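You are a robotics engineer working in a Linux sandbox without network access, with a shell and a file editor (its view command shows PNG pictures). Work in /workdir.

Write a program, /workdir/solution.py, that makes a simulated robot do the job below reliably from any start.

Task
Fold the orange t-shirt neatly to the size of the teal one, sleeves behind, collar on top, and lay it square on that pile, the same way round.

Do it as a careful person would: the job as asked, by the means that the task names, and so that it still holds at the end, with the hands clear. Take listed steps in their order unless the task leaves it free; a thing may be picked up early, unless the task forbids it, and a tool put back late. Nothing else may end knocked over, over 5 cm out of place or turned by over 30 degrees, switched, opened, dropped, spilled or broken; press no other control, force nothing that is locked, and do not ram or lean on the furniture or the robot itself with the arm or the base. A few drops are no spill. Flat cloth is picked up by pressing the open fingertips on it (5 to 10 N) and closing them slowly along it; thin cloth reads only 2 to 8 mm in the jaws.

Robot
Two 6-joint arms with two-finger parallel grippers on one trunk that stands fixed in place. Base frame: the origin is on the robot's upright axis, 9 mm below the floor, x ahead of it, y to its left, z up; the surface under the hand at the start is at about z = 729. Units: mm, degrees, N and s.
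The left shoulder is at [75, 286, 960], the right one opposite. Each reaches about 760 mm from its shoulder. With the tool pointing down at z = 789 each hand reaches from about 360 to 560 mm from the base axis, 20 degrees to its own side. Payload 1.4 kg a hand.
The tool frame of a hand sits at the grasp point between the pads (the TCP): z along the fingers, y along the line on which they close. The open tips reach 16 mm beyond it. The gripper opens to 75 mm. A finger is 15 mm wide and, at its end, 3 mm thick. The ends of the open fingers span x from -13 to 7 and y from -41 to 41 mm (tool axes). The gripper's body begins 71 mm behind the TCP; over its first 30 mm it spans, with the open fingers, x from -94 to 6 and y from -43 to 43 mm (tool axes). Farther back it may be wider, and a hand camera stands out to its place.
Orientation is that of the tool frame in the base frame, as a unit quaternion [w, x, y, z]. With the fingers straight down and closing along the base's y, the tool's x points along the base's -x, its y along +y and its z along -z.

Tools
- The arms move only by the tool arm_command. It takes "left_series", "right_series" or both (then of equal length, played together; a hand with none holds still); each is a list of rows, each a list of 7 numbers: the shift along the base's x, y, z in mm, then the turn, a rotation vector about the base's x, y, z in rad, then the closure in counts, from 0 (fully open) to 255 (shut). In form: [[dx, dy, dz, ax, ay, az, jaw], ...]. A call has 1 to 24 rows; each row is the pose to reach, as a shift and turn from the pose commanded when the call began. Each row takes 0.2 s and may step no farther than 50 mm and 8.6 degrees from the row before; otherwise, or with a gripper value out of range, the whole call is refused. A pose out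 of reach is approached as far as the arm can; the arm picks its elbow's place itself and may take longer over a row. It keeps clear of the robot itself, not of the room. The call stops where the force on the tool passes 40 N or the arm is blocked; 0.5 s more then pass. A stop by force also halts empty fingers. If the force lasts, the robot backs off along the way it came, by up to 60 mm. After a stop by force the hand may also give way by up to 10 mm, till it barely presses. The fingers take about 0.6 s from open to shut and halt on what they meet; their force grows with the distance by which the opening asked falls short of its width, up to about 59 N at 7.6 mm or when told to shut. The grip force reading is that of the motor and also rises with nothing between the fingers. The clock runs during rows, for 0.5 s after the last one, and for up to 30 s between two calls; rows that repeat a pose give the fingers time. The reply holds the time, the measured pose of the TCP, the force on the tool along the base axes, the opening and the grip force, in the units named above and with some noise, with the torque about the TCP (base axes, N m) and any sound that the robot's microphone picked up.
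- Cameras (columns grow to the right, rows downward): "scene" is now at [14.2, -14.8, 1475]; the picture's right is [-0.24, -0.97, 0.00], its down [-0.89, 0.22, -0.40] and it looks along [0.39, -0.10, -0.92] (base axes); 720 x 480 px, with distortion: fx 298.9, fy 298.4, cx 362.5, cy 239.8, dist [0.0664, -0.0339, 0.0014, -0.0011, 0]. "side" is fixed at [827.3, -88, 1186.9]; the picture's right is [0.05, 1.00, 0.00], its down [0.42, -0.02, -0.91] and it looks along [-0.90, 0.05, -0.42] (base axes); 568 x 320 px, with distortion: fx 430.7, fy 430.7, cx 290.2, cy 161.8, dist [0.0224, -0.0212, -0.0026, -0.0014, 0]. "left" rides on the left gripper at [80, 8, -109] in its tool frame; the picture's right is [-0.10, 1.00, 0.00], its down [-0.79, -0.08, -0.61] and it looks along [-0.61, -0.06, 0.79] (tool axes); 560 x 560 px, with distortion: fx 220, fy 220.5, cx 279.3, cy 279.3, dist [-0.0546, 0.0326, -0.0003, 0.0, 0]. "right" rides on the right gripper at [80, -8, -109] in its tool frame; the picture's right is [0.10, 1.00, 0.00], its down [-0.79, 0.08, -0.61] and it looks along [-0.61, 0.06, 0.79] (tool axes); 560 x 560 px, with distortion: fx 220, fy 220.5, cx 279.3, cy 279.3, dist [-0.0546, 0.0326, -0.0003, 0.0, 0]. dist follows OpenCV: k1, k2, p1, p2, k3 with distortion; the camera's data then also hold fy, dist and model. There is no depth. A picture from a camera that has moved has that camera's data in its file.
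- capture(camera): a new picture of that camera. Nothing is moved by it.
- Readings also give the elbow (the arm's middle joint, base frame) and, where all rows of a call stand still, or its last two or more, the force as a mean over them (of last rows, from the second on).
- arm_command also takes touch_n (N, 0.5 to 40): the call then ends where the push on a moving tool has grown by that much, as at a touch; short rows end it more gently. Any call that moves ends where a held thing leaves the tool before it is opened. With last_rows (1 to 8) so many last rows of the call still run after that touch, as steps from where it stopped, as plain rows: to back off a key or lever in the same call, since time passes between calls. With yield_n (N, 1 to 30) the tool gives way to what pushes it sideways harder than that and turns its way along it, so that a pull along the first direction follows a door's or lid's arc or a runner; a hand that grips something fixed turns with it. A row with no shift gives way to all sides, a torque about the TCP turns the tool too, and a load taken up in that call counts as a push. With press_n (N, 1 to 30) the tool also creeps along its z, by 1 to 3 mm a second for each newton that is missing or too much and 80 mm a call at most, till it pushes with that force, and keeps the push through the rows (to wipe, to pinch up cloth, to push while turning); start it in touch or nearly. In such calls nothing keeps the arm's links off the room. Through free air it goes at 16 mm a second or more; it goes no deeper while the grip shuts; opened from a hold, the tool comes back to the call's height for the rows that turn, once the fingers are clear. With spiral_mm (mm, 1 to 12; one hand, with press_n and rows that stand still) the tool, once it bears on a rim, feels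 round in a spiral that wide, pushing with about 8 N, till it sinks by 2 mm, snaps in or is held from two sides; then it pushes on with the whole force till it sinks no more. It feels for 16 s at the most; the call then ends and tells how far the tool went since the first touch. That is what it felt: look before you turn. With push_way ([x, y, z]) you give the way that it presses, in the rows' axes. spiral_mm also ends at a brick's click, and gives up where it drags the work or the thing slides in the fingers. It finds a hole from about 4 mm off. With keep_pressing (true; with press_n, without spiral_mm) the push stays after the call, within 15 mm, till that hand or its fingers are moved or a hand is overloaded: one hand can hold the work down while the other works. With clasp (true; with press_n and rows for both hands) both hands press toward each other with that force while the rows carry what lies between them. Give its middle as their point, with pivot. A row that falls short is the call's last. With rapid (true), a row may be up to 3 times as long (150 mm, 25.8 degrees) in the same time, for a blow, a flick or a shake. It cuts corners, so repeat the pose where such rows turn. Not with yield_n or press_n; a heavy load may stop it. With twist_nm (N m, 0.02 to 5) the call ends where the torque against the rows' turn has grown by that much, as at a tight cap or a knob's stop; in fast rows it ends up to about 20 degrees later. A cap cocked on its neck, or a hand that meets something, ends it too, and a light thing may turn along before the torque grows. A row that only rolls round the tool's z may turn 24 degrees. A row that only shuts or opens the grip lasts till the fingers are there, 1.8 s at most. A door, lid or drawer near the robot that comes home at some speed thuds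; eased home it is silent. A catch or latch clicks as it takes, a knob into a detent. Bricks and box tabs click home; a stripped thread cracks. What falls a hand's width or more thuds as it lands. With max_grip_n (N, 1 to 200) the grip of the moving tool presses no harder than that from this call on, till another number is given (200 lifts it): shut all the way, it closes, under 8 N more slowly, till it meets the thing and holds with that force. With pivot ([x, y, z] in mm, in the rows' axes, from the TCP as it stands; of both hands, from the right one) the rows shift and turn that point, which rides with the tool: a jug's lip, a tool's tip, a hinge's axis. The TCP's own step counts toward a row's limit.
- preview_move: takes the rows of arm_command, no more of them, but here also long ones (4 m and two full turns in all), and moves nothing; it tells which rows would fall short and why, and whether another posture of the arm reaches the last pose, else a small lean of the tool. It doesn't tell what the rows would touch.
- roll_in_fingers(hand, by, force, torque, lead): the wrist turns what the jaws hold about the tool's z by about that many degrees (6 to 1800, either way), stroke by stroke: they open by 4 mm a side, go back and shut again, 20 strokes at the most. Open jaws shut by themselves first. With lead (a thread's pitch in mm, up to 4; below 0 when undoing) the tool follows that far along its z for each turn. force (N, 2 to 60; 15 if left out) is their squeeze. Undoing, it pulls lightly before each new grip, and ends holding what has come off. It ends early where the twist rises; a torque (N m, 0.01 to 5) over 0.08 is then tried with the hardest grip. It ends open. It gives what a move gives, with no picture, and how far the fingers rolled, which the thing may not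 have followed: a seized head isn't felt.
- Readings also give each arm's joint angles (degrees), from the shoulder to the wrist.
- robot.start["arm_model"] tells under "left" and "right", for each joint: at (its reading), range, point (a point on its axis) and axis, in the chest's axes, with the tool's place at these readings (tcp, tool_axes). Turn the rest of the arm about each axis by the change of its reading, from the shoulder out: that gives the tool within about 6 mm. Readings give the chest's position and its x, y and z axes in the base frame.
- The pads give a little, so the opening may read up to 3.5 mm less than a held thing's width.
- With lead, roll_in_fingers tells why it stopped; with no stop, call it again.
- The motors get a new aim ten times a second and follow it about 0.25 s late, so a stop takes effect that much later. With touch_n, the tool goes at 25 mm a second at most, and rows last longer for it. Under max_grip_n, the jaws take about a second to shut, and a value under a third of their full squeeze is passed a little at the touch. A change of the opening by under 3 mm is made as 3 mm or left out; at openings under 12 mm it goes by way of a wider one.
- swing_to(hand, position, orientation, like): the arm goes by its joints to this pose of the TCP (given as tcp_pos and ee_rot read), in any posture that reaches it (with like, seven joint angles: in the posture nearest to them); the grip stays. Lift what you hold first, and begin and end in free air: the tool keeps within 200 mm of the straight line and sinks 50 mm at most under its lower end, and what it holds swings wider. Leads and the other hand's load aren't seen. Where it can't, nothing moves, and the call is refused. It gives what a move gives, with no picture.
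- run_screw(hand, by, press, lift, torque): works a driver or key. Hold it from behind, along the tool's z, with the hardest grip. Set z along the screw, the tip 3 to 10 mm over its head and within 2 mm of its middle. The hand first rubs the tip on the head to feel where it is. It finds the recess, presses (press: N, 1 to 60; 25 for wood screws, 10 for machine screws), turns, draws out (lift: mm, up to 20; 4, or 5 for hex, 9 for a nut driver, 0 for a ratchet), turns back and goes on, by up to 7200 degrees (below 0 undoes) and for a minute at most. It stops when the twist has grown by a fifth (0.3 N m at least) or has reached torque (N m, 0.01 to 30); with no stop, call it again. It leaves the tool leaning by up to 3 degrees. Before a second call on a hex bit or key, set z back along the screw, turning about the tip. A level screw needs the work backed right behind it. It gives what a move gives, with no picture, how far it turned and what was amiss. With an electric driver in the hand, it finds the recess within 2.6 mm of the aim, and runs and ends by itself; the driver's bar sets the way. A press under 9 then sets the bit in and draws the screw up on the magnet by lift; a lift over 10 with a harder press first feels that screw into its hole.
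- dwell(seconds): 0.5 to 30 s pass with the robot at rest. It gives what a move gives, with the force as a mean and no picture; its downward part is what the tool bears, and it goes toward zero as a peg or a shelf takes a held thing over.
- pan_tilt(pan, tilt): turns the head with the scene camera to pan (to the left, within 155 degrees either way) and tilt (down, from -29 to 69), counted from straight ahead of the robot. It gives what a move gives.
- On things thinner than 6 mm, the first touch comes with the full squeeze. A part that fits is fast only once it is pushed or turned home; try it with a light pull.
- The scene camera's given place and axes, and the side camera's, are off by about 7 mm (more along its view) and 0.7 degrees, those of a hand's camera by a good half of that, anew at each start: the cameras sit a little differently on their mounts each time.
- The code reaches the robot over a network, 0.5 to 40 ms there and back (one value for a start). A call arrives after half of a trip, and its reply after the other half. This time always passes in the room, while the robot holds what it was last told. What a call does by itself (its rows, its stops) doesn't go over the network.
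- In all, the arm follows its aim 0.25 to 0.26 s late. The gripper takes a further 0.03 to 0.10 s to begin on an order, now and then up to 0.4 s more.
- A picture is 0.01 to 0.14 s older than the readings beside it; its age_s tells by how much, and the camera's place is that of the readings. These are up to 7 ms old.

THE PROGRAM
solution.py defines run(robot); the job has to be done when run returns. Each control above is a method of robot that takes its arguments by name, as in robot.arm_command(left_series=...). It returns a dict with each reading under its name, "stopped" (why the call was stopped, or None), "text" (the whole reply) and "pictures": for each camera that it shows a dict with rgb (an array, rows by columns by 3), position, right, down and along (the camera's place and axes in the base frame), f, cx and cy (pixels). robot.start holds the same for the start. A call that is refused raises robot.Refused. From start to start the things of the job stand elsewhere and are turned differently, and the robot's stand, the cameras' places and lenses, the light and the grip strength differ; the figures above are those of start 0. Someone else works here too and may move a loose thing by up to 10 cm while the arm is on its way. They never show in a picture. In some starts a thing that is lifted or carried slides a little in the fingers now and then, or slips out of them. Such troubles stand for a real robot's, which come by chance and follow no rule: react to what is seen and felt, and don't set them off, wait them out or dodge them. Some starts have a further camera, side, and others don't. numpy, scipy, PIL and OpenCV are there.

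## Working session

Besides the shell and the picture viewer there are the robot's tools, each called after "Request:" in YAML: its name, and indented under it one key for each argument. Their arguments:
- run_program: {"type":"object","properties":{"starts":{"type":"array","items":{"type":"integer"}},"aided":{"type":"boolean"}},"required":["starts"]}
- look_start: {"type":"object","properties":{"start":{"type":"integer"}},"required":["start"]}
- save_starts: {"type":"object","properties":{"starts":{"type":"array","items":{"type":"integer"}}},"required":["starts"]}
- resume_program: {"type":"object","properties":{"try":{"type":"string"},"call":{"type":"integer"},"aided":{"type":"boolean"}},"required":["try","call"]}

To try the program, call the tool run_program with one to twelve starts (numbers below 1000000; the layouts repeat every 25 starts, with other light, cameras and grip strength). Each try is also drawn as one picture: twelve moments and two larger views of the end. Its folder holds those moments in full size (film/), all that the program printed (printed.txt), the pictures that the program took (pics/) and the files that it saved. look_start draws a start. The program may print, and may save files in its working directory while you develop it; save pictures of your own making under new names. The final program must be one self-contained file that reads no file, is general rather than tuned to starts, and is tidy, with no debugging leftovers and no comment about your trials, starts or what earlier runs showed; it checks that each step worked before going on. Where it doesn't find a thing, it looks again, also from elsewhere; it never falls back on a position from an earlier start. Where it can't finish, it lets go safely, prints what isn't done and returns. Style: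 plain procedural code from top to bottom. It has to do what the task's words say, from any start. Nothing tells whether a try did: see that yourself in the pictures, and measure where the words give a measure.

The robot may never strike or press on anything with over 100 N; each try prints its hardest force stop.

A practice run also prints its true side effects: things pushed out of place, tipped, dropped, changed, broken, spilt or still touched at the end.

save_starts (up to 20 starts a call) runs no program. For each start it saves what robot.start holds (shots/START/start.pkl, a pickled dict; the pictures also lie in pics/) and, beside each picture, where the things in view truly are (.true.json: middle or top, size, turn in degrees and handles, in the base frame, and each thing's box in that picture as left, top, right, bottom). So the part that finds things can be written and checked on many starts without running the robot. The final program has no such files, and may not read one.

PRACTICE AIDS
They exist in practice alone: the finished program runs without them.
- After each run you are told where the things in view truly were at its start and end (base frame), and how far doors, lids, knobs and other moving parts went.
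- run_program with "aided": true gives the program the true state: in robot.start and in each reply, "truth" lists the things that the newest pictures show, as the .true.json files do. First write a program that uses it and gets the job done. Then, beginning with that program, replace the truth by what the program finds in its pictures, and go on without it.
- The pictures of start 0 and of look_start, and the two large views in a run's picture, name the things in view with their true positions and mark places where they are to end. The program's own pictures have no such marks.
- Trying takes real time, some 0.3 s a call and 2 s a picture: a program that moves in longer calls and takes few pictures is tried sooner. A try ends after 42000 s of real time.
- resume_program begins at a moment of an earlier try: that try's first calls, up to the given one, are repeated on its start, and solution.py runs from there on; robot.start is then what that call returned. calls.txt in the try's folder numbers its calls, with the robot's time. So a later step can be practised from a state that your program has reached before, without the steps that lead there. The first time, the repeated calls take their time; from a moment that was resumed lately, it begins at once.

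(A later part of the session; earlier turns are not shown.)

```bash
cd /workdir/dev && cat a_motion.py c_hands.py
```

```text
"""Folds the orange t-shirt and lays it on the pile of folded shirts.

Lengths are in mm, angles in degrees, places in the robot's base frame.
"""
import itertools

import cv2
import numpy as np
from scipy import ndimage
from scipy.optimize import least_squares
from scipy.spatial.transform import Rotation

# ---------------------------------------------------------------- the robot

HANDS = ("left", "right")
SIDE = {"left": 1.0, "right": -1.0}
OTHER = {"left": "right", "right": "left"}
UP = np.array([0.0, 0.0, 1.0])
BASE = {"left": np.array([60.0, 300.0, 960.0]), "right": np.array([60.0, -300.0, 960.0])}
SHOULDER_OUT, UPPER_ARM, FOREARM, FOREARM_BEND = 20.0, 264.0, 252.3, 13.76
WRIST, TOOL, TOOL_OFFSET = 74.0, 166.3, 44.0
JOINT_LOW = np.array([-140.0, -85.0, 28.0, -86.0, -84.0, -115.0])
JOINT_HIGH = np.array([140.0, 115.0, 165.0, 86.0, 84.0, 115.0])
TIP = np.array([-3.0, 0.0, 13.0])  # middle of the fingertips, in tool axes
# The hand's bulk as balls (x, y, z in tool axes, radius): fingers, body, wrist, camera.
HAND_BALLS = np.array([[0, 0, -10, 14], [-15, 0, -45, 30], [-44, 0, -85, 52], [-44, 0, -125, 36],
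                       [-44, 0, -170, 48], [80, 0, -109, 24], [30, 0, -100, 12]], float)
ARM_BALLS = np.array([[-140], [-70], [0], [70], [130], [190], [252]], float)  # their distances from the elbow
# Round each ball of hand and arm, the room that the other arm's balls must keep out of.
GUARD_RADII = np.array([28, 44, 62, 52, 84, 24, 12, 62, 80, 76, 72, 64, 58, 64], float)
SHELF_MIDDLE = np.array([0.0, 0.0, 828.0])  # the shelf that carries the arms
SHELF_HALF = np.array([161.0, 431.0, 32.0])
SHELF_GUARD = np.array([40, 54, 76, 62, 76, 48, 30], float)  # how far each ball of the hand must stay from it


# ---------------------------------------------------------------- geometry

def unit(v):
    return v / (np.linalg.norm(v, axis=-1, keepdims=True) + 1e-12)


def wrap(angle):
    return (angle + 180.0) % 360.0 - 180.0


def heading(v):
    return np.degrees(np.arctan2(v[..., 1], v[..., 0]))


def way(angle):
    return np.stack([np.cos(np.radians(angle)), np.sin(np.radians(angle))], -1)


def at(xy, z):
    return np.array([xy[0], xy[1], z], float)


def over(value, limit=0.0):
    return np.maximum(0.0, value - limit)


def placed(points, pose):
    """Points (to the left, ahead) of a frame (x, y, heading), as places on the table."""
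    points, pose = np.asarray(points, float), np.asarray(pose, float)
    return (pose[..., :2] + points[..., :1] * way(pose[..., 2] + 90)
            + points[..., 1:2] * way(pose[..., 2]))


def local(places, pose):
    """The reverse of placed."""
    return (places - pose[:2]) @ np.stack([way(pose[2] + 90), way(pose[2])], -1)


def angle_between(rots, others):
    """The turn from each orientation of one stack to each of another."""
    trace = rots.reshape(-1, 9) @ others.reshape(-1, 9).T
    return np.degrees(np.arccos(np.clip((trace - 1) / 2, -1, 1)))


def turned(axis, angle):
    return Rotation.from_rotvec(np.multiply.outer(angle, axis), degrees=True).as_matrix()


def tool_rot(yaw, lean=0.0, bank=0.0):
    """Fingers down, the back of the hand facing yaw; the tips lean that way, and bank to its left."""
    yaw, lean, bank = np.broadcast_arrays(yaw, lean, bank)
    angles = np.stack([yaw, 180.0 - lean, -bank], -1).reshape(-1, 3)
    return Rotation.from_euler("ZYX", angles, degrees=True).as_matrix().reshape(yaw.shape + (3, 3))


def joints_for(hand, pos, rot):
    """Joint angles for a stack of tool poses; beyond reach the elbow angle leaves its range."""
    x, z = rot[..., 0], rot[..., 2]
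    wrist = pos - TOOL * z - TOOL_OFFSET * x - BASE[hand]
    yaw = np.arctan2(wrist[..., 1], wrist[..., 0])
    out = np.stack([np.cos(yaw), np.sin(yaw), 0 * yaw], -1)
    pitch = np.arctan2((z * out).sum(-1), z[..., 2]) % (2 * np.pi)
    bank = np.arcsin(np.clip((z * np.cross(UP, out)).sum(-1), -1, 1))
    r = np.hypot(wrist[..., 0], wrist[..., 1]) - SHOULDER_OUT - WRIST * np.sin(pitch)
    h = wrist[..., 2] - WRIST * np.cos(pitch)
    c = (r * r + h * h - UPPER_ARM ** 2 - FOREARM ** 2) / (2 * UPPER_ARM * FOREARM)
    bend = np.arccos(np.clip(c, -1, 1)) - over(c, 1)
    shoulder = np.arctan2(r, h) - np.arctan2(FOREARM * np.sin(bend), UPPER_ARM + FOREARM * np.cos(bend))
    elbow = bend + np.radians(FOREARM_BEND)
    x0 = np.cos(pitch)[..., None] * out - np.sin(pitch)[..., None] * UP
    roll = np.arctan2((np.cross(x0, x) * z).sum(-1), (x0 * x).sum(-1))
    return np.degrees(np.stack([yaw, shoulder, elbow, pitch - shoulder - elbow, bank, roll], -1))


def pose_for(hand, joints):
    """The tool pose at these joint angles."""
    yaw, shoulder, elbow, flex, bank, roll = np.radians(joints)
    out = np.array([np.cos(yaw), np.sin(yaw), 0])
    pitch = shoulder + elbow + flex
    slopes = np.array([shoulder, shoulder + elbow - np.radians(FOREARM_BEND), pitch, pitch + np.pi / 2])
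    upper, fore, link, x0 = np.outer(np.sin(slopes), out) + np.outer(np.cos(slopes), UP)
    wrist = BASE[hand] + SHOULDER_OUT * out + UPPER_ARM * upper + FOREARM * fore + WRIST * link
    z = np.cos(bank) * link + np.sin(bank) * np.cross(UP, out)
    x = np.cos(roll) * x0 + np.sin(roll) * np.cross(z, x0)
    return wrist + TOOL * z + TOOL_OFFSET * x, np.stack([x, np.cross(z, x), z], -1)


def joint_room(hand, pos, rot):
    """How far the tightest joint is from its end."""
    joints = joints_for(hand, pos, rot)
    return np.minimum(joints - JOINT_LOW, JOINT_HIGH - joints).min(-1)


def ball_places(pos, rot):
    return pos[..., None, :] + np.einsum("...ij,kj->...ki", rot, HAND_BALLS[:, :3])


def arm_balls(hand, pos, rot):
    """The places of the balls that stand for the hand and the arm."""
    yaw, shoulder, elbow = np.moveaxis(np.radians(joints_for(hand, pos, rot)[..., :3, None, None]), -3, 0)
    out = np.cos(yaw) * [1, 0, 0] + np.sin(yaw) * [0, 1, 0]
    upper, fore = (np.sin(slope) * out + np.cos(slope) * UP
                   for slope in (shoulder, shoulder + elbow - np.radians(FOREARM_BEND)))
    arm = BASE[hand] + SHOULDER_OUT * out + (UPPER_ARM - over(-ARM_BALLS)) * upper + over(ARM_BALLS) * fore
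    return np.concatenate([ball_places(pos, rot), arm], -2)


def room_between(balls, others):
    """The clearance between two arms, or between those of two stacks."""
    squares = ((balls ** 2).sum(-1)[..., None] + (others ** 2).sum(-1)[..., None, :]
               - 2 * balls @ np.swapaxes(others, -1, -2))
    return (np.sqrt(over(squares)) - GUARD_RADII[:, None] - GUARD_RADII).min((-2, -1))


# ---------------------------------------------------------------- moving the arms
# A stance is (place of the TCP, orientation, opening). job["aim"] holds each hand's commanded one.

def measured(job, hand):
    w, x, y, z = job["reply"][hand + "_ee_rot"]
    return np.array(job["reply"][hand + "_tcp_pos"], float), Rotation.from_quat([x, y, z, w]).as_matrix()


def tip_of(stance):
    return stance[0] + stance[1] @ TIP


def stance_at(tip, rot, gap):
    return tip - rot @ TIP, rot, gap


def rows_needed(start, goal, step, turn):
    share = max(np.linalg.norm(goal[0] - start[0]) / step, angle_between(start[1], goal[1]).item() / turn)
    return max(1, int(np.ceil(share)))


def line(start, goal, rows):
    """Evenly spaced stances that lead from one stance to another."""
    turn = Rotation.from_matrix(goal[1] @ start[1].T).as_rotvec()
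    return [(start[0] + (goal[0] - start[0]) * s, Rotation.from_rotvec(turn * s).as_matrix() @ start[1], goal[2])
            for s in np.arange(1, rows + 1) / rows]


def play(job, paths):
    """Takes the hands through equally long lists of stances. False if the robot stopped on the way."""
    rows = {hand: [job["aim"][hand]] for hand in paths}
    for goals in zip(*paths.values()):
        count = max(rows_needed(rows[hand][-1], goal, 125, 22) for hand, goal in zip(paths, goals))
        for hand, goal in zip(paths, goals):
            rows[hand] += line(rows[hand][-1], goal, count)
    series = {}
    for hand, (first, *rest) in rows.items():
        series[hand + "_series"] = [
            np.r_[pos - first[0], Rotation.from_matrix(rot @ first[1].T).as_rotvec(),
                  np.clip(255 * (1 - gap / 75), 0, 255)].tolist() for pos, rot, gap in rest[:24]]
    reply = job["reply"] = job["robot"].arm_command(**series, rapid=True)
    job["aim"].update({hand: path[:25][-1] for hand, path in rows.items()})
    miss = max(np.linalg.norm(measured(job, hand)[0] - job["aim"][hand][0]) for hand in rows)
    if reply["stopped"] or ("out of reach" in reply["text"] and miss > 40):
        job["aim"].update({hand: (*measured(job, hand), job["aim"][hand][2]) for hand in rows})
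        job["adrift"].update(rows)
        return False
    rest = {hand: path[25:] for hand, path in rows.items() if len(path) > 25}
    return not rest or play(job, rest)


def set_gap(job, hands, gap):
    return play(job, {hand: [(*job["aim"][hand][:2], gap)] for hand in hands})


def travel(job, goals):
    """Moves through free air, by the joints, to a stance for each hand."""
    starts = {hand: joints_for(hand, *job["aim"][hand][:2]) for hand in HANDS}
    changes = {hand: joints_for(hand, *goals.get(hand, job["aim"][hand])[:2]) - starts[hand] for hand in HANDS}
    count = 1 + int(max(np.linalg.norm(change / [12, 12, 12, 18, 18, 20]) for change in changes.values()))
    shares = np.arange(1, count + 1)[:, None] / count
    # An arm may swing round, and roll its wrist, early or late on the way.
    timings = [shares + shares * (1 - shares) * [swing, 0, 0, 0, 0, roll]
               for swing, roll in itertools.product((0, 1, -1), repeat=2)]
    paths = {hand: [[pose_for(hand, starts[hand] + share * changes[hand]) for share in timing] for timing in timings]
             for hand in HANDS}
    left, right = (np.array([arm_balls(hand, *map(np.array, zip(*path))) for path in paths[hand]]) for hand in HANDS)
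    cost = (over(30, room_between(left[:, None], right)) ** 2).sum(-1)
    picks = dict(zip(HANDS, np.unravel_index(cost.argmin(), cost.shape)))
    return play(job, {hand: [(*pose, goals[hand][2]) for pose in paths[hand][picks[hand]]] for hand in goals})


def park(job):
    """Takes the open hands out of the scene camera's view of the table."""
    goals = {hand: (*pose_for(hand, [SIDE[hand] * 62, 0, 100, 70, 0, 0]), job["aim"][hand][2])
             for hand in HANDS if job["aim"][hand][2] > 0}
    if not travel(job, goals):
        travel(job, goals)
    for hand in sorted(job["adrift"] & set(goals)):
        x, y, z, w = Rotation.from_matrix(goals[hand][1]).as_quat().tolist()
        job["reply"] = job["robot"].swing_to(hand=hand, position=goals[hand][0].tolist(), orientation=[w, x, y, z])
        job["aim"][hand] = goals[hand]
        job["adrift"].remove(hand)


# ---------------------------------------------------------------- handling cloth
# A route is a list of points (u, v, height over the table) for a fingertip, in the frame of a pose.

def every(*values):
    """All combinations of the values, one to a row."""
    return np.stack(np.meshgrid(*values), -1).reshape(-1, len(values)).astype(float)


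WRIST_ANGLES = every(np.arange(-49, 106, 7), np.arange(-36, 37, 12), np.arange(-110, 111, 10))
WRIST_TURNS = tool_rot(0, WRIST_ANGLES[:, 0], WRIST_ANGLES[:, 1]) @ turned(UP, WRIST_ANGLES[:, 2])
GRIP_YAWS, GRIP_LEANS = every(np.arange(-180, 180, 5), np.arange(-35, 46, 5)).T
GRIP_ROTS = tool_rot(GRIP_YAWS, GRIP_LEANS)
CLEARANCE = 22.0  # between the arms
OUT_OF_REACH = 260.0  # grips that cost more are not tried
LAY_POSES = every(np.arange(180, 761, 20), np.arange(-420, 421, 20), np.arange(-180, 180, 5))


def above(job, place, height):
    return at(place, job["table_z"] + height)


def height_of(job, hand):
    return tip_of(job["aim"][hand])[2] - job["table_z"]


def strain(job, hand, tip, rots):
    """A penalty for orientations that bring a joint near its end or the hand near shelf, table or pile."""
    pos = tip - rots @ TIP
    balls, radii = ball_places(pos, rots), HAND_BALLS[:, 3]
    shelf = np.linalg.norm(over(abs(balls - SHELF_MIDDLE), SHELF_HALF), axis=-1) - SHELF_GUARD
    ground = job["table_z"] + PILE_HEIGHT * (outside_box(balls[..., :2], job["pile"], PILE_SIZE) < radii)
    height = (balls[..., 2] - radii - ground)[..., 2:]
    return 40 * over(4, joint_room(hand, pos, rots)) + 20 * over(-shelf.min(-1)) + 20 * over(4, height.min(-1))


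def orientations(job, hand, tip, wished, other, care=10):
    """The orientations that a hand can take at a place, and their costs beside the other hand's stance."""
    options = np.concatenate([turned(UP, heading(tip - BASE[hand])) @ WRIST_TURNS, wished[None]])
    cost = strain(job, hand, tip, options) + angle_between(options, wished)[:, 0]
    room = room_between(arm_balls(hand, tip - options @ TIP, options), arm_balls(OTHER[hand], *other[:2]))
    return options, cost + care * (over(-room) + 0.3 * over(CLEARANCE, room))


def reachable_path(job, hand, wishes, other_path, care):
    """Stances that follow the wished fingertip places exactly and their orientations as well as the arm can."""
    rots, cost, layers = job["aim"][hand][1][None], np.zeros(1), []
    rolls = np.unwrap([wrap(heading(wished[:, 1]) - 90 - heading(tip - BASE[hand])) for tip, wished, _ in wishes], period=360)
    for (tip, wished, _), excess, other in zip(wishes, rolls - np.clip(rolls, -135, 135), other_path):
        options, own = orientations(job, hand, tip, turned(UP, -excess) @ wished, other, care)
        near = np.argsort(own + 20 * over(angle_between(options, rots[cost.argmin()])[:, 0], 45))[:350]
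        step = angle_between(options[near], rots)
        total = cost + 0.08 * step ** 2 + 5 * over(step, 20) + 1000 * over(step, 45)
        rots, cost = options[near], total.min(1) + own[near]
        layers.append((rots, total.argmin(1)))
    choice, path = cost.argmin(), []
    for (tip, _, gap), (rots, before) in zip(wishes[::-1], layers[::-1]):
        path.insert(0, stance_at(tip, rots[choice], gap))
        choice = before[choice]
    return path


def carry(job, waypoints, steps):
    """Takes the fingertips through waypoints (place, wished orientation), each leg at its step per row."""
    wishes = {hand: [(tip_of(job["aim"][hand]), *job["aim"][hand][1:])] for hand in waypoints}
    for leg, step in enumerate(steps):
        goals = {hand: (*points[leg], job["aim"][hand][2]) for hand, points in waypoints.items()}
        count = max(rows_needed(wishes[hand][-1], goals[hand], step, 12) for hand in goals)
        for hand in goals:
            wishes[hand] += line(wishes[hand][-1], goals[hand], count)
    paths = {hand: [stance_at(*wish) for wish in path[1:]] for hand, path in wishes.items()}
    for hand, care in list(zip(2 * list(wishes), (1, 10, 10)))[2 - len(wishes):]:
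        other_path = paths.get(OTHER[hand], itertools.repeat(job["aim"][OTHER[hand]]))
        paths[hand] = reachable_path(job, hand, wishes[hand][1:], other_path, care)
    return play(job, paths)


def shut_hands(job):
    return [hand for hand in HANDS if job["aim"][hand][2] == 0]


def holds(job, hand):
    return job["aim"][hand][2] == 0 and job["reply"][hand + "_grip_width"] > 0.6


def follow(job, pose, routes, rots, steps):
    """Carries the cloth along routes. False if a hand lost it or was stopped."""
    waypoints = {hand: [(above(job, place, max(point[2], ground_at(job, place) + 12)), rots[hand])
                        for place, point in zip(placed(route, pose), route)] for hand, route in routes.items()}
    return carry(job, waypoints, steps) and all(holds(job, hand) for hand in routes)


def reach_of(hand, places):
    return np.linalg.norm(places - BASE[hand][:2], axis=-1)


def give_of(hand, place):
    """How the soft arm gives at this place, outward and up, under a push of about 7 N."""
    reach, outward = reach_of(hand, place), unit(place - BASE[hand][:2])
    return at(np.interp(reach, [300, 480, 600, 660], [3, 8, 23, 29]) * outward, 19 * (reach / 450) ** 2)


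def sag_of(hand, place):
    """How much lower than usual the soft arm hangs at this place."""
    return 0.06 * over(reach_of(hand, place), 450)


def pressing_cost(job, hand, place):
    """For each of GRIP_ROTS, a penalty for coming down at this place and pressing there."""
    tip = above(job, place, ground_at(job, place))
    return (strain(job, hand, tip, GRIP_ROTS) + strain(job, hand, tip + 50 * UP, GRIP_ROTS) + 0.02 * GRIP_LEANS ** 2
            + 40 * over(1, joint_room(hand, tip - give_of(hand, place) - GRIP_ROTS @ TIP, GRIP_ROTS)))


def choose_grips(job, spots, weight):
    """For each hand's (place, heading to close along): the cost and the grips (place, orientation)."""
    options = {hand: (np.zeros(1), None, arm_balls(hand, *job["aim"][hand][:2])[None]) for hand in HANDS}
    for hand, (place, axis) in spots.items():
        tip = above(job, place, ground_at(job, place))
        cost = (pressing_cost(job, hand, place) + weight * abs(wrap(2 * (GRIP_YAWS + 90 - axis))) / 2
                + 0.1 * abs(wrap(GRIP_YAWS + SIDE[hand] * 50)))
        best = np.argsort(cost)[:250]
        options[hand] = cost[best], GRIP_ROTS[best], arm_balls(hand, tip - GRIP_ROTS[best] @ TIP, GRIP_ROTS[best])
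    left, right = options.values()
    total = left[0][:, None] + right[0] + 10 * over(CLEARANCE, room_between(left[2][:, None], right[2]))
    if len(spots) == 2:
        total += 4 * over(spots["right"][0][1] - spots["left"][0][1], 70)
    picks = dict(zip(HANDS, np.unravel_index(total.argmin(), total.shape)))
    return total.min(), {hand: (spots[hand][0], options[hand][1][picks[hand]]) for hand in spots}


def grips_for(job, spots, weight):
    """Gives one or two spots to the hands that suit them best, in the spots' order. None if out of reach."""
    cost, grips = cheapest(choose_grips(job, dict(zip(hands, spots)), weight)
                           for hands in itertools.permutations(HANDS, len(spots)))
    return grips if cost < OUT_OF_REACH else None


def crossing_cost(left, right, room=190):
    """A penalty for places of the two hands at which one comes near or across the other's arm."""
    cost = 0
    for hand, own, other in (("left", left, right), ("right", right, left)):
        arm = unit(own - BASE[hand][:2])
        apart = other - own
        aside = SIDE[hand] * (arm[..., 1] * apart[..., 0] - arm[..., 0] * apart[..., 1])
        cost = cost + 3 * over(room, np.where((arm * apart).sum(-1) > 0, np.linalg.norm(apart, axis=-1), aside))
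    return cost


def reach_cost(hand, places, height=None):
    """A penalty for places where a hand can hardly hold cloth at this height, or (no height) pinch it."""
    far = 590 if height is None else np.interp(height, [0, 100, 240, 430, 560], [670, 720, 745, 725, 660])
    distance = reach_of(hand, places)
    near = 275 if height is None else np.interp(height, [100, 400], [245, 210])
    return (0.3 * over(distance, far - 60) + 2 * over(distance, far) + 6 * over(distance, far + 30)
            + 3 * over(near, places[..., 0]) + 2 * over(near, distance))


def free_room(job, places):
    """How far places are from the table's edge and from the pile."""
    return np.minimum(-outside_box(places, job["table"], TABLE_SIZE), outside_box(places, job["pile"], PILE_SIZE))


def ground_cost(job, footprint, poses=LAY_POSES):
    """For each pose, a penalty for points (u, v) of the cloth that come near the pile or the table's edge."""
    cost = 0
    for point in footprint:
        places = placed(point, poses)
        overhang = outside_box(places, job["table"], TABLE_SIZE)
        cost = (cost + over(40, outside_box(places, job["pile"], PILE_SIZE)) ** 2
                + 0.3 * over(30 + overhang) ** 2 + over(overhang) ** 2)
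    return np.sqrt(cost)


def route_cost(routes, room=180):
    """For each of LAY_POSES, a penalty for routes that the hands can hardly follow; no height means a pinch."""
    cost = 0
    for points in zip(*routes.values()):
        places = {hand: placed(point, LAY_POSES) for hand, point in zip(routes, points)}
        cost = cost + sum(reach_cost(hand, places[hand], *point[2:]) for hand, point in zip(routes, points))
        if len(places) == 2:
            cost += crossing_cost(places["left"], places["right"], room)
    return cost


def side_by_side(hands, span, profile):
    """Routes of two hands, the first on the left, along a profile of (v, height)."""
    return {hand: [(side * span / 2, *point) for point in profile] for hand, side in zip(hands, (1, -1))}


def cheapest(choices):
    return min(choices, key=lambda choice: choice[0])


def ground_at(job, place):
    return PILE_HEIGHT if outside_box(place, job["pile"], PILE_SIZE) < 10 else 0.0


def firm_ground(job, place):
    """Whether a hand can press here, clear of the edges of the table and the pile."""
    return outside_box(place, job["table"], TABLE_SIZE) < -15 and not -20 < outside_box(place, job["pile"], PILE_SIZE) < 24


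def hover(job, grips, gap):
    """Brings the hands over their grips, opened by gap. False if the robot stopped on the way."""
    goals = {hand: stance_at(above(job, place, 135), rot, gap) for hand, (place, rot) in grips.items()}
    for hand, (place, rot) in grips.items():
        tip, other = tip_of(goals[hand]), goals.get(OTHER[hand], job["aim"][OTHER[hand]])
        options, cost = orientations(job, hand, tip, rot, other)
        goals[hand] = stance_at(tip, options[cost.argmin()], gap)
    return travel(job, goals)


def bite(job):
    """How far inside an edge to pinch: farther after each miss."""
    return 13.0 + 2 * min(job["misses"], 3)


def pinch(job, grips, gap=46):
    """Presses the open fingertips on the cloth and shuts them. True if every hand holds it.

    After a miss the fingers open wider, press harder and rock to one side or the other.
    """
    gap, force = gap + 4 * min(job["misses"], 3), 1 + 0.15 * min(job["misses"], 3)
    rock = turned([1, 0, 0], (0, 6, -6)[job["misses"] % 3])
    if not hover(job, grips, gap):
        park(job)
        return False
    waypoints, pressed = {}, {}
    for hand, (place, rot) in grips.items():
        ground = above(job, place, ground_at(job, place))
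        waypoints[hand] = [(ground + height * UP, rot) for height in (50, 24)]
        pressed[hand] = [stance_at(ground + height * UP - push * force * give_of(hand, place), rot @ rock, gap)
                         for height, push in ((16, 0), (9, 0), (3, 0), (3, 0.5), (3, 1))]
    if carry(job, waypoints, [45, 26]):
        play(job, pressed)
        if not job["reply"]["stopped"] and set_gap(job, grips, 0) and all(holds(job, hand) for hand in grips):
            job["misses"] = 0
            return True
    job["misses"] += 1
    let_go(job, grips)
    return False


def let_go(job, hands, gap=40):
    """Opens the hands, draws them up out of the cloth and parks both arms."""
    set_gap(job, hands, gap)
    waypoints = {}
    for hand in hands:
        tip, rot = tip_of(job["aim"][hand]), job["aim"][hand][1]
        clear = tip + 60 * unit(UP - rot[:, 2])
        waypoints[hand] = [(clear, rot), (np.maximum(clear, [290, -np.inf, job["table_z"] + 170]), rot)]
    carry(job, waypoints, [25, 60])
    park(job)
```

```bash
cd /workdir/dev && cat b_vision.py
```

```text
# ---------------------------------------------------------------- seeing
# Pictures are redrawn as plan views: GRID holds the place on the table of each of their cells.

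CELL = 2.0
CORNER = np.array([-200.0, -1000.0])
GRID = CORNER + CELL * np.stack(np.meshgrid(np.arange(750), np.arange(1000)), -1)


def project(picture, points):
    """The pixels at which a camera sees these points."""
    d = np.asarray(points, float) - picture["position"]
    depth = np.maximum(d @ picture["along"], 1e-3)
    x, y = d @ picture["right"] / depth, d @ picture["down"] / depth
    k1, k2, p1, p2, k3 = picture.get("dist", np.zeros(5))
    r2 = x * x + y * y
    radial = 1 + k1 * r2 + k2 * r2 ** 2 + k3 * r2 ** 3
    u = x * radial + 2 * p1 * x * y + p2 * (r2 + 2 * x * x)
    v = y * radial + p1 * (r2 + 2 * y * y) + 2 * p2 * x * y
    pixels = np.stack([picture["f"] * u + picture["cx"], picture.get("fy", picture["f"]) * v + picture["cy"]], -1)
    pixels[r2 > 2.6] = -1000
    return pixels


def resample(picture, places, height):
    """The colours that the picture shows at a grid of places on a level plane."""
    pixels = project(picture, np.dstack([places, np.full(places.shape[:2], height)])).astype(np.float32)
    return cv2.remap(picture["rgb"], pixels[..., 0], pixels[..., 1], cv2.INTER_LINEAR).astype(np.float32)


def corrected(picture, fix):
    """The picture with its camera shifted and turned by fix, given in the camera's own axes."""
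    axes = np.stack([picture["right"], picture["down"], picture["along"]], -1)
    right, down, along = (axes @ Rotation.from_rotvec(fix[3:6], degrees=True).as_matrix()).T
    return dict(picture, position=picture["position"] + axes @ fix[:3], right=right, down=down, along=along)


def balanced(picture):
    """The picture without its colour cast, judged by the grey table ahead of the robot."""
    colours = resample(picture, every(np.arange(300, 800, 10), np.arange(-400, 400, 10))[None], 720)[0]
    grey = np.median(colours[np.ptp(colours, axis=1) < 0.3 * (colours.max(1) - 50)], 0)
    return dict(picture, rgb=(picture["rgb"] * (grey.mean() / grey)).astype(np.float32))


def look(job):
    return balanced(corrected(job["robot"].capture(camera="scene")["pictures"]["scene"], job["camera_fix"]))


def find_fingertip(picture, pos, rot, side):
    """Where one open fingertip should be, the pixel at which it shows, and how clearly it does."""
    tip = pos + rot @ [5, side * 39, 15]
    end, root = project(picture, [tip, pos + rot @ [-12, side * 43, -25]])
    along = unit(end - root)
    back = -np.arange(1.0, 7.0)
    flank = 2 - back / 4
    probes = (np.outer(np.r_[back, back, back, 1.5, 2.5], along)
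              + np.outer(np.r_[0 * back, flank, -flank, 0, 0], [-along[1], along[0]]))
    shifts = np.arange(-15, 15.1, 0.5)
    tries = end + np.stack(np.meshgrid(shifts, shifts), -1).reshape(-1, 2)
    light = np.log(picture["rgb"].max(-1).astype(np.float32) + 25)
    seen = ndimage.map_coordinates(light, (tries[:, None] + probes).T[::-1], order=1, mode="nearest")
    finger, one_side, other_side, beyond = np.split(seen, [6, 12, 18])
    score = (np.minimum(one_side, other_side) - finger).mean(0) + beyond.min(0) - finger[:2].mean(0)
    return tip, tries[score.argmax()], score.max()


def is_orange(rgb):
    red, green, blue = np.moveaxis(rgb, -1, 0)
    return (red - blue > np.minimum(0.2 * (red + blue + 20), 58)) & (red > np.minimum(1.03 * green, 220))


def is_teal(rgb):
    red, green, blue = np.moveaxis(rgb, -1, 0)
    return (green - red > 0.12 * (green + red + 20)) & (abs(green - blue) < 0.55 * (green - red)) & (green > 90)


def behind_shelf(picture, places, height):
    """Which places the shelf hides from the scene camera, with a margin."""
    eye = picture["position"]
    share = (eye[2] - SHELF_MIDDLE[2] - SHELF_HALF[2]) / (eye[2] - height)
    return (abs(eye[:2] + share * (places - eye[:2]) - SHELF_MIDDLE[:2]) < SHELF_HALF[:2] + 14).all(-1)


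def outlines(mask, least_area):
    """The outlines of the patches in a plan view, the largest first."""
    contours = cv2.findContours(mask.astype(np.uint8), cv2.RETR_EXTERNAL, cv2.CHAIN_APPROX_NONE)[0]
    return [CORNER + CELL * contour[:, 0] for contour in sorted(contours, key=cv2.contourArea, reverse=True)
            if cv2.contourArea(contour) * CELL ** 2 > least_area]


def largest_outline(mask, least_area):
    return next(iter(outlines(mask, least_area)), None)


def values_at(plan_view, places):
    return ndimage.map_coordinates(plan_view, ((places - CORNER) / CELL).T[::-1], order=1)


def distance_to(points, polygon):
    """How far each point is from the polygon's edge."""
    edges = np.roll(polygon, -1, 0) - polygon
    offsets = points[:, None] - polygon
    share = np.clip((offsets * edges).sum(-1) / ((edges ** 2).sum(-1) + 1e-9), 0, 1)
    return np.linalg.norm(offsets - share[..., None] * edges, axis=-1).min(1)


def outside_box(places, pose, size):
    """How far places lie outside a rectangle about a pose; negative inside it."""
    beyond = abs(local(places, pose)) - np.asarray(size) / 2
    return np.linalg.norm(over(beyond), axis=-1) - over(-beyond.max(-1))


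def mirrored(half):
    half = np.array(half, float)
    return np.vstack([half, half[::-1] * [-1, 1]])


TABLE_SIZE = (1275.0, 700.0)
PILE_HEIGHT = 42.0
PILE_SIZE = np.array([187.0, 227.0])
FOLDED_SHAPE = mirrored([(45, -111), (81, -106), (87, -40), (88, 76), (82, 86), (61, 93), (49, 103), (39, 96), (15, 92)])


def find_pile(job, picture):
    """The pose of the uncovered pile (its middle and the heading of its collar), or None."""
    height = job["table_z"] + PILE_HEIGHT - 8
    view = resample(picture, GRID, height)
    outline = largest_outline(is_teal(view), 5000)
    if outline is None:
        return None
    covered = cv2.dilate(cv2.erode(is_orange(view).astype(np.uint8), np.ones((5, 5))), np.ones((15, 15)))
    edge = outline[~behind_shelf(picture, outline, height) & (values_at(covered, outline) == 0)][::2]
    if len(edge) < 40:
        return None
    known = job["pile"]

    def misses(pose):
        change = [] if known is None else (pose - known) / [40, 40, 6]
        return np.r_[distance_to(local(edge, pose), FOLDED_SHAPE), change]

    guesses = [np.r_[edge.mean(0) - shift * way(angle), angle if known is None else known[2]]
               for angle in range(0, 360, 30) for shift in (0, 60)]
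    best = min((least_squares(misses, guess, loss="cauchy", f_scale=3, max_nfev=30) for guess in guesses),
               key=lambda fit: fit.cost)
    return np.r_[best.x[:2], wrap(best.x[2])] if np.percentile(best.fun, 75) < 8 else None


def find_covered_pile(job, picture):
    """The pose, near the known one, at which the pile takes in all the teal that shows and none of the bare table."""
    height = job["table_z"] + PILE_HEIGHT - 8
    view = resample(picture, GRID, height)
    teal = ndimage.binary_opening(is_teal(view), np.ones((2, 2))) & (outside_box(GRID, job["pile"], PILE_SIZE) < 100)
    filled = ndimage.binary_closing(teal | is_orange(view), iterations=7) | behind_shelf(picture, GRID, height)
    bare = CELL * ndimage.distance_transform_edt(~filled)
    shown = GRID[teal & ~ndimage.binary_erosion(teal)][::4]
    rim = np.linspace(FOLDED_SHAPE, np.roll(FOLDED_SHAPE, 1, 0), 4, endpoint=False).reshape(-1, 2)

    def misses(pose):
        points = local(shown, pose)
        beyond = distance_to(points, FOLDED_SHAPE) * [depth_in(FOLDED_SHAPE, point) < 0 for point in points]
        return np.r_[beyond, values_at(bare, placed(rim, pose)) / 2, (pose - job["pile"]) / [5, 5, 1.5]]

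    return least_squares(misses, job["pile"], loss="soft_l1", f_scale=3, max_nfev=40).x


def find_table(job, picture):
    """The pose of the table-sized rectangle that best covers the plain surface round the pile."""
    steps = 8.0 * np.arange(-170, 171)
    offsets = np.stack(np.meshgrid(steps, steps), -1)
    places = job["pile"][:2] + offsets
    view = resample(dict(picture, rgb=cv2.GaussianBlur(picture["rgb"], (0, 0), 1.5)), places, job["table_z"])
    seen = view.any(-1) & ~behind_shelf(picture, places, job["table_z"])
    light = np.log(view + 20)
    tint = light - light.mean(-1, keepdims=True)
    near_pile = seen & ~is_orange(view) & (abs(outside_box(places, job["pile"], PILE_SIZE) - 90) < 40)
    off_tint = np.linalg.norm(tint - np.median(tint[near_pile], 0), axis=-1)
    grain = ndimage.uniform_filter(np.hypot(*np.gradient(light.mean(-1))), 3)
    plain = np.exp(-(off_tint / 0.05) ** 2 - (grain / 0.03) ** 2)
    plain = np.where(seen, plain, 0.4).astype(np.float32)
    best_score, best_pose = -1.0, None
    for angle in np.arange(-90, 90, 1.0):
        cells = ((placed(offsets, [0, 0, angle]) - steps[0]) / 8).astype(np.float32)
        score = cv2.blur(cv2.remap(plain, cells[..., 0], cells[..., 1], cv2.INTER_LINEAR),
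                         [round(size / 8) for size in TABLE_SIZE], borderType=cv2.BORDER_CONSTANT)
        if score.max() > best_score:
            middle = placed(offsets.reshape(-1, 2)[score.argmax()], np.r_[job["pile"][:2], angle])
            best_score, best_pose = score.max(), np.r_[middle, angle]
    return best_pose


def find_shirt(job, picture, height=6.0):
    """The outline of the orange shirt, taken to lie this high over the table, or None."""
    on_table = outside_box(GRID, job["table"], TABLE_SIZE) < 15
    mask = is_orange(resample(picture, GRID, job["table_z"] + height)) & on_table
    return largest_outline(ndimage.binary_opening(mask, np.ones((2, 2))), 3000)


# The flat shirt: u to the left of its middle line, v up from the hem.
SHIRT_LENGTH, SHIRT_WIDTH = 428.0, 302.0
NECK_MARKS = mirrored([(6, -12), (18, -11), (29, -9), (39, -4), (47, 0), (54, -7), (62, -15), (76, -19), (92, -23),
                       (108, -27)])


def find_neck(outline, expected, marks=NECK_MARKS):
    """The pose between the two points of the collar, near the expected one; their distance; and the misfit."""
    polygon = cv2.approxPolyDP(outline.astype(np.float32), 1.2, True)[:, 0]

    def misses(guess):
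        widening, left_slope, right_slope = guess[3:]
        u, v = marks.T
        points = np.c_[u + widening * np.clip(u / 47, -1, 1), v + (left_slope * over(u, 60) + right_slope * over(-u, 60)) / 50]
        return np.r_[distance_to(placed(points, guess), polygon), guess[3:] / 3, (guess[2] - expected[2]) / 4,
                     np.full(4, local(guess[:2], expected)[0] / 16)]

    guesses = [np.r_[placed([u, edge_along(outline, expected, u, True) + 10], expected), expected[2], 0, 0, 0]
               for u in range(-45, 46, 15)]
    best = min((least_squares(misses, guess, loss="soft_l1", f_scale=3, max_nfev=30) for guess in guesses),
               key=lambda fit: fit.cost)
    return best.x[:3], 94 + 2 * best.x[3], best.cost


def collar_mark(picture, neck, height):
    """How clearly the deep seam of the front collar shows below the pose between the collar's points."""
    across, down = np.meshgrid(np.arange(-100.0, 101, 2), np.arange(0.0, 141, 2))
    light = np.log(resample(picture, placed(np.dstack([across, -down]), neck), height).sum(-1) + 10)
    dark = cv2.GaussianBlur(light, (0, 0), 2.5) - cv2.GaussianBlur(light, (0, 0), 1)
    dark = np.tanh(dark / (3 * np.median(abs(dark[15:, 20:-20])) + 1e-4))
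    marks = []
    for width, depth in itertools.product((19, 21, 23, 25), (18, 24, 30)):
        seam = np.zeros((19, 51), np.float32)
        cv2.ellipse(seam, (25, 18 - depth), (width, depth), 0, 0, 180, 1.0)
        marks.append(cv2.matchTemplate(dark, seam / seam.sum(), cv2.TM_CCORR)[10:26, 19:32].max())
    return max(marks)


def find_corners(outline):
    """The outline's outward corners and, for each, the direction that leads into the cloth."""
    ahead, behind = (unit(np.roll(outline, shift, 0) - outline) for shift in (14, -14))
    sharpness = ndimage.gaussian_filter1d((ahead * behind).sum(-1), 1.5, mode="wrap")
    inward = unit(ahead + behind)
    peaks = (sharpness > -0.72) & (sharpness == ndimage.maximum_filter1d(sharpness, 17, mode="wrap"))
    return [(outline[k], inward[k]) for k in np.flatnonzero(peaks)
            if depth_in(outline, outline[k] + 8 * inward[k]) > 0]


def depth_in(outline, place):
    return cv2.pointPolygonTest(outline.astype(np.float32), place.tolist(), True)


def farthest(outline, headings):
    """The outline's farthest point in each of these directions."""
    return outline[np.argmax(outline @ way(headings).T, 0)]


def lower_corners(outline, down):
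    """Both ends of the edge that lies farthest this way, or, if that is no whole edge, the farthest point alone."""
    ends = farthest(outline, [down - 35, down + 35])
    if np.linalg.norm(ends[0] - ends[1]) < 235 or min(bulge(outline, ends)) < -20:
        return farthest(outline, [down])
    return farthest(outline, heading(ends[0] - ends[1]) + np.array([45, 135]))


def bulge(outline, ends):
    """How far the outline stands out beyond the straight line between two of its points."""
    return [depth_in(outline, place) for place in np.linspace(*ends, 9)]


def edge_along(outline, pose, u, far):
    """Where the line at u of this frame meets the outline at its near or far end (as v)."""
    points = local(outline, pose)
    crossing = points[abs(points[:, 0] - u) < abs(points[:, 0] - u).min() + 3, 1]
    return crossing.max() if far else crossing.min()


def sides_at(outline, pose, levels):
    """The right and left edge (as u) of the outline at each level v of this frame."""
    u, v = local(outline, pose).T
    bands = [u[abs(v - level) < abs(v - level).min() + 4] for level in levels]
    return np.array([(band.min(), band.max()) for band in bands])
```

```bash
cd /workdir/dev && cat d_steps.py
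```

```text
# ---------------------------------------------------------------- getting to know the place

def search(job, find):
    """Looks for something, turning the head if it doesn't show straight ahead. Gives it and the picture."""
    for pan, tilt in [(0, 60), (-35, 60), (35, 60), (0, 45), (-70, 55), (70, 55)]:
        if job["head"] != (pan, tilt):
            job["reply"] = job["robot"].pan_tilt(pan=pan, tilt=tilt)
            job["head"] = (pan, tilt)
        picture = look(job)
        found = find(job, picture)
        if found is not None:
            break
    return found, picture


def see_pile(job):
    pile, picture = search(job, find_pile)
    if pile is None:
        raise LookupError("the pile of folded shirts was not found")
    return pile, picture


def see_shirt(job, height=6.0):
    """The outline of the shirt, taken to lie this high, and the picture. Also notes where the pile is now."""
    outline, picture = search(job, lambda job, picture: find_shirt(job, picture, height))
    if outline is None:
        raise LookupError("the orange t-shirt was not found")
    if not shut_hands(job) and depth_in(outline, job["pile"][:2]) < -40:
        pile = find_pile(job, picture)
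        if pile is not None:
            if np.linalg.norm(pile - job["pile"]) > 10:
                job["plans"] = None
            job["pile"] = pile
    return outline, picture


def feel_table(job, outline):
    """Finds the table's height by lowering a hand on a bare spot until it is held up."""
    spots = every(np.arange(320, 561, 20), np.arange(-500, 501, 20))
    room = np.minimum(free_room(job, spots), [-depth_in(outline, spot) for spot in spots])
    costs = np.array([abs(reach_of(hand, spots) - 440) + 5 * over(100, room) for hand in HANDS])
    which, k = np.unravel_index(costs.argmin(), costs.shape)
    hand, spot = HANDS[which], spots[k]
    rot = tool_rot(heading(spot - BASE[hand][:2]), 15)
    travel(job, {hand: stance_at(above(job, spot, 140), rot, 30)})
    play(job, {hand: [stance_at(above(job, spot, height), rot, 30) for height in (100, 65, 45, 36, 28, 20, 12)]})
    for start in range(4, -60, -16):
        play(job, {hand: [stance_at(above(job, spot, height), rot, 30) for height in (start, start - 8)]})
        reached = tip_of(measured(job, hand))[2]
        if job["reply"]["stopped"] or reached > tip_of(job["aim"][hand])[2] + 12:
            job["table_z"] = reached - 5
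            break
    let_go(job, [hand])


def calibrate_camera(job, outline):
    """Finds how the scene camera sits on its mount by showing it the fingertips over the table."""
    sightings = []
    for x, y, yaw in [(400, 580, 35), (340, 350, 10), (570, 290, 0), (490, 110, 0), (310, 130, 0)]:
        places = {hand: np.array([x, SIDE[hand] * y]) for hand in HANDS}
        rots = {hand: tool_rot(SIDE[hand] * yaw, np.interp(x, [400, 570], [0, 15])) for hand in HANDS}
        high = {hand: stance_at(above(job, places[hand], 145), rots[hand], 75) for hand in HANDS}
        travel(job, high)
        picture = look(job)
        sightings += [find_fingertip(picture, *measured(job, hand), -SIDE[hand]) for hand in HANDS]
        low = {hand: stance_at(above(job, places[hand], 70), rots[hand], 75)
               for hand in HANDS if depth_in(outline, places[hand]) < -70}
        if low:
            play(job, {hand: line(high[hand], low[hand], 3) for hand in low})
            picture = look(job)
            sightings += [find_fingertip(picture, *measured(job, hand), -SIDE[hand]) for hand in low]
            travel(job, high)
    park(job)
    tips, pixels, scores = map(np.array, zip(*sightings))
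    weights = np.clip(scores - 0.5, 0, 1)[:, None]

    def misses(fix):
        return np.r_[(weights * (project(corrected(picture, fix), tips) - pixels)).ravel(),
                     fix / [6, 6, 10, 0.6, 0.6, 0.6]]

    job["camera_fix"] = least_squares(misses, np.zeros(6), loss="soft_l1").x


def survey(job):
    """Finds the pile, the table and its height."""
    for calibrated in (False, True):
        job["pile"], picture = see_pile(job)
        job["table"], job["home"] = find_table(job, picture), job["pile"]
        if not calibrated:
            outline, _ = see_shirt(job)
            feel_table(job, outline)
            calibrate_camera(job, outline)


# ---------------------------------------------------------------- spreading the shirt out

def turned_grips(grips, hands, pose):
    """The grips' orientations, set upright, once they are side by side in the pose's frame, the first on the left."""
    first, second = (grips[hand][0] for hand in hands)
    turn = pose[2] + 90 - heading(first - second)
    return {hand: tool_rot(heading(rot[:, 1]) - 90 + turn) for hand, (_, rot) in grips.items()}


def lift_taut(job, grips, height):
    """Lifts two grips over the table and draws them apart until the cloth is taut. Gives their span, or None."""
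    left, right = (grips[hand][0] for hand in HANDS)
    span = np.linalg.norm(left - right) - 15
    poses = every(np.arange(400, 561, 20), np.arange(-120, 121, 20), np.arange(-20, 21, 5))
    edge = sum(over(60 + outside_box(placed([u, 0], poses), job["table"], TABLE_SIZE)) for u in (-220, 0, 220))
    pose = poses[np.argmin(edge + np.linalg.norm((poses - [460, 0, 0]) * [1, 1, 4], axis=-1) ** 2 / 150)]
    raised = {hand: [(above(job, place, rise), rot) for rise in (60, 160)] for hand, (place, rot) in grips.items()}
    rots = turned_grips(grips, HANDS, pose)
    for hand in HANDS:
        raised[hand].append((above(job, placed([SIDE[hand] * span / 2, 0], pose), height), rots[hand]))
    holding = carry(job, raised, [35, 55, 70])
    while holding and span < 600:
        reached = np.linalg.norm(tip_of(measured(job, "left")) - tip_of(measured(job, "right")))
        if span - reached > 22:
            return reached - 0.35 * (span - reached)
        span += 40
        rots = {hand: job["aim"][hand][1] for hand in HANDS}
        holding = follow(job, pose, {hand: [(SIDE[hand] * span / 2, 0, height)] for hand in HANDS}, rots, [40])
    return None


def trail_out(job, hand):
    """Lifts the shirt by one hand and, keeping hold, lays it drawn out so that the other hand can reach its end."""
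    route = [(0, 330, 560), (0, 400, 500), (0, 40, 70), (0, 0, 40)]
    cost = (route_cost({hand: route}) + 2 * ground_cost(job, every([-50, 50], [0, 150, 300, 450]))
            + route_cost({hand: 2 * route[-1:], OTHER[hand]: [(0, 320), (0, 450)]}))
    pose = LAY_POSES[cost.argmin()]
    tip, rot = tip_of(job["aim"][hand]), tool_rot(heading(pose[:2] - BASE[hand][:2]), 15)
    rise = (*local(tip[:2], pose), max(200, height_of(job, hand)))
    job["down"] = pose[2]
    if not follow(job, pose, {hand: [rise] + route}, {hand: rot}, [50, 70, 30, 55, 25]):
        let_go(job, [hand])


def set_down(job):
    """After a slip or a stop: lays down what is still held and parks the arms."""
    holding = [hand for hand in HANDS if holds(job, hand)][:1]
    idle = [hand for hand in HANDS if hand not in holding]
    if not holding:
        let_go(job, shut_hands(job) or HANDS)
        return
    let_go(job, idle)
    trail_out(job, holding[0])


def hanging_outline(job, span):
    """The outline of the hanging shirt: x down from the hands, y toward the left one."""
    left, right = (tip_of(measured(job, hand)) for hand in HANDS)
    middle, (drop, across) = (left + right) / 2, np.moveaxis(GRID, -1, 0)
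    view = resample(look(job), middle[:2] + across[..., None] * unit(left - right)[:2], middle[2] - drop)
    mask = is_orange(view) & (drop > 0) & (drop < 430) & (abs(across) < span / 2 + 50)
    outline = largest_outline(ndimage.binary_opening(mask, iterations=8), 15000)
    return every([0, 330], [-150, 150])[[0, 1, 3, 2]] if outline is None else outline


def corner_grips(job, outline):
    """Grips on two far-apart corners, by preference on such as hung low before; or None."""
    spots = [(corner + (bite(job) + 6) * inward, heading(inward)) for corner, inward in find_corners(outline)]
    spots = [spot for spot in spots if firm_ground(job, spot[0])]
    down = np.zeros(2) if job["down"] is None else way(job["down"])

    def length(pair):
        return np.linalg.norm(pair[0][0] - pair[1][0])

    pairs = list(itertools.combinations(spots, 2))
    pairs = [pair for pair in pairs if length(pair) > np.clip(0.75 * max(map(length, pairs)), 150, 250)]
    pairs.sort(key=lambda pair: length(pair) + max(place @ down for place, _ in pair), reverse=True)
    return next(filter(None, (grips_for(job, pair, 0.3) for pair in pairs)), None)


def lower_grips(job, outline, kept):
    """Grips on what hung lowest before the shirt was laid down, or None; and whether they may be on the hem."""
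    if job["down"] is None or job["misses"] > 3:
        return None, False
    corners = lower_corners(outline, job["down"])
    if len(corners) + len(kept) != 2:
        return None, False
    if kept:
        near = outline[np.linalg.norm(outline - corners, axis=-1) < 45]
        inwards, orders = heading(near.mean(0) - corners - 3 * way(job["down"])), [[OTHER[hand] for hand in kept]]
    else:
        inwards, orders = heading(corners[0] - corners[-1]) - np.array([135, 45]), itertools.permutations(HANDS)
    spots = list(zip(corners + (bite(job) + 8) * way(inwards), inwards))
    cost, grips = cheapest(choose_grips(job, dict(zip(hands, spots)), 0.3) for hands in orders)
    if cost > OUT_OF_REACH or not all(firm_ground(job, place) for place, _ in spots):
        return None, False
    return grips, not kept and max(bulge(outline, corners)) < 30


def plan_open_lay(job, span, outline):
    """The pose and the routes by which the hanging shirt is laid flat with its lower corners within reach."""
    drop, choices = outline[:, 0].max(), []
    profile = [(drop + 45, drop + 70), (drop + 35, drop + 25), (60, 55), (30, 18), (0, 12)]
    footprint = np.r_[outline[::len(outline) // 20 + 1], every([60, 180], [-70, 70]), [(0, span / 2), (0, -span / 2)]]
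    for hands in itertools.permutations(HANDS):
        to_frame = np.array([[0, 1], [SIDE[hands[0]], 0]])
        routes = side_by_side(hands, span, profile)
        corners = 1.05 * farthest(outline, [-40, 40]) @ to_frame
        cost = (route_cost(routes) + 8 * ground_cost(job, footprint @ to_frame)
                + 2 * route_cost({hands[int(u < 0)]: [(u, v)] for u, v in corners})
                + sum(3 * over(80, free_room(job, placed(corner, LAY_POSES))) for corner in corners))
        choices.append((cost.min(), LAY_POSES[cost.argmin()], routes))
    return cheapest(choices)[1:]


def lay_open(job, grips, span):
    """Lays the hanging shirt flat. If only one corner hung low, the hand that is farther from it keeps its hold."""
    pose, routes = plan_open_lay(job, span, hanging_outline(job, span))
    if not follow(job, pose, routes, turned_grips(grips, routes, pose), [60, 20, 50, 30, 20]):
        set_down(job)
        return
    corners, keeper = lower_corners(see_shirt(job)[0], pose[2]), None
    if len(corners) == 1:
        keeper = max(HANDS, key=lambda hand: np.linalg.norm(placed(routes[hand][-1], pose) - corners[0]))
        if job["keepers"][-2:] == [keeper, keeper]:
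            keeper = OTHER[keeper]
    print("PLAN open", pose, corners.ravel(), keeper)
    job["keepers"].append(keeper)
    job["down"] = pose[2]
    let_go(job, [hand for hand in HANDS if hand != keeper])


def draw_nearer(job, outline):
    """Takes the outermost bit of the shirt that one hand can reach and trails it out between the arms."""
    middle = outline.mean(0)
    edges = sorted(outline[::8], key=lambda place: -np.linalg.norm(place - middle))
    for deeper, edge in itertools.product((6, 40), edges):
        inward = unit(middle - edge)
        place = edge + (bite(job) + deeper) * inward
        grips = firm_ground(job, place) and grips_for(job, [(place, heading(inward))], 0.3)
        if grips:
            if pinch(job, grips):
                trail_out(job, *grips)
            return


def take_by_hem(job):
    """Lifts the shirt by its hem and gives the grips and their span; or spreads it out further and gives None."""
    outline, _ = see_shirt(job)
    print("STEP")
    kept = {hand: (tip_of(job["aim"][hand])[:2], job["aim"][hand][1]) for hand in shut_hands(job)}
    grips, by_hem = lower_grips(job, outline, kept)
    if kept and not grips:
        let_go(job, kept)
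        return None
    grips = grips or corner_grips(job, outline)
    if not grips or (len(job["keepers"]) > 4 and not by_hem and not kept):
        job["keepers"] = []
        draw_nearer(job, outline)
    elif pinch(job, grips):
        grips.update(kept)
        job["down"] = None
        span = lift_taut(job, grips, 500 if by_hem else 480)
        if span is None:
            set_down(job)
        elif by_hem and 230 < span < 330:
            job["keepers"] = []
            return grips, min(span, 292)
        else:
            lay_open(job, grips, span)
    return None
```

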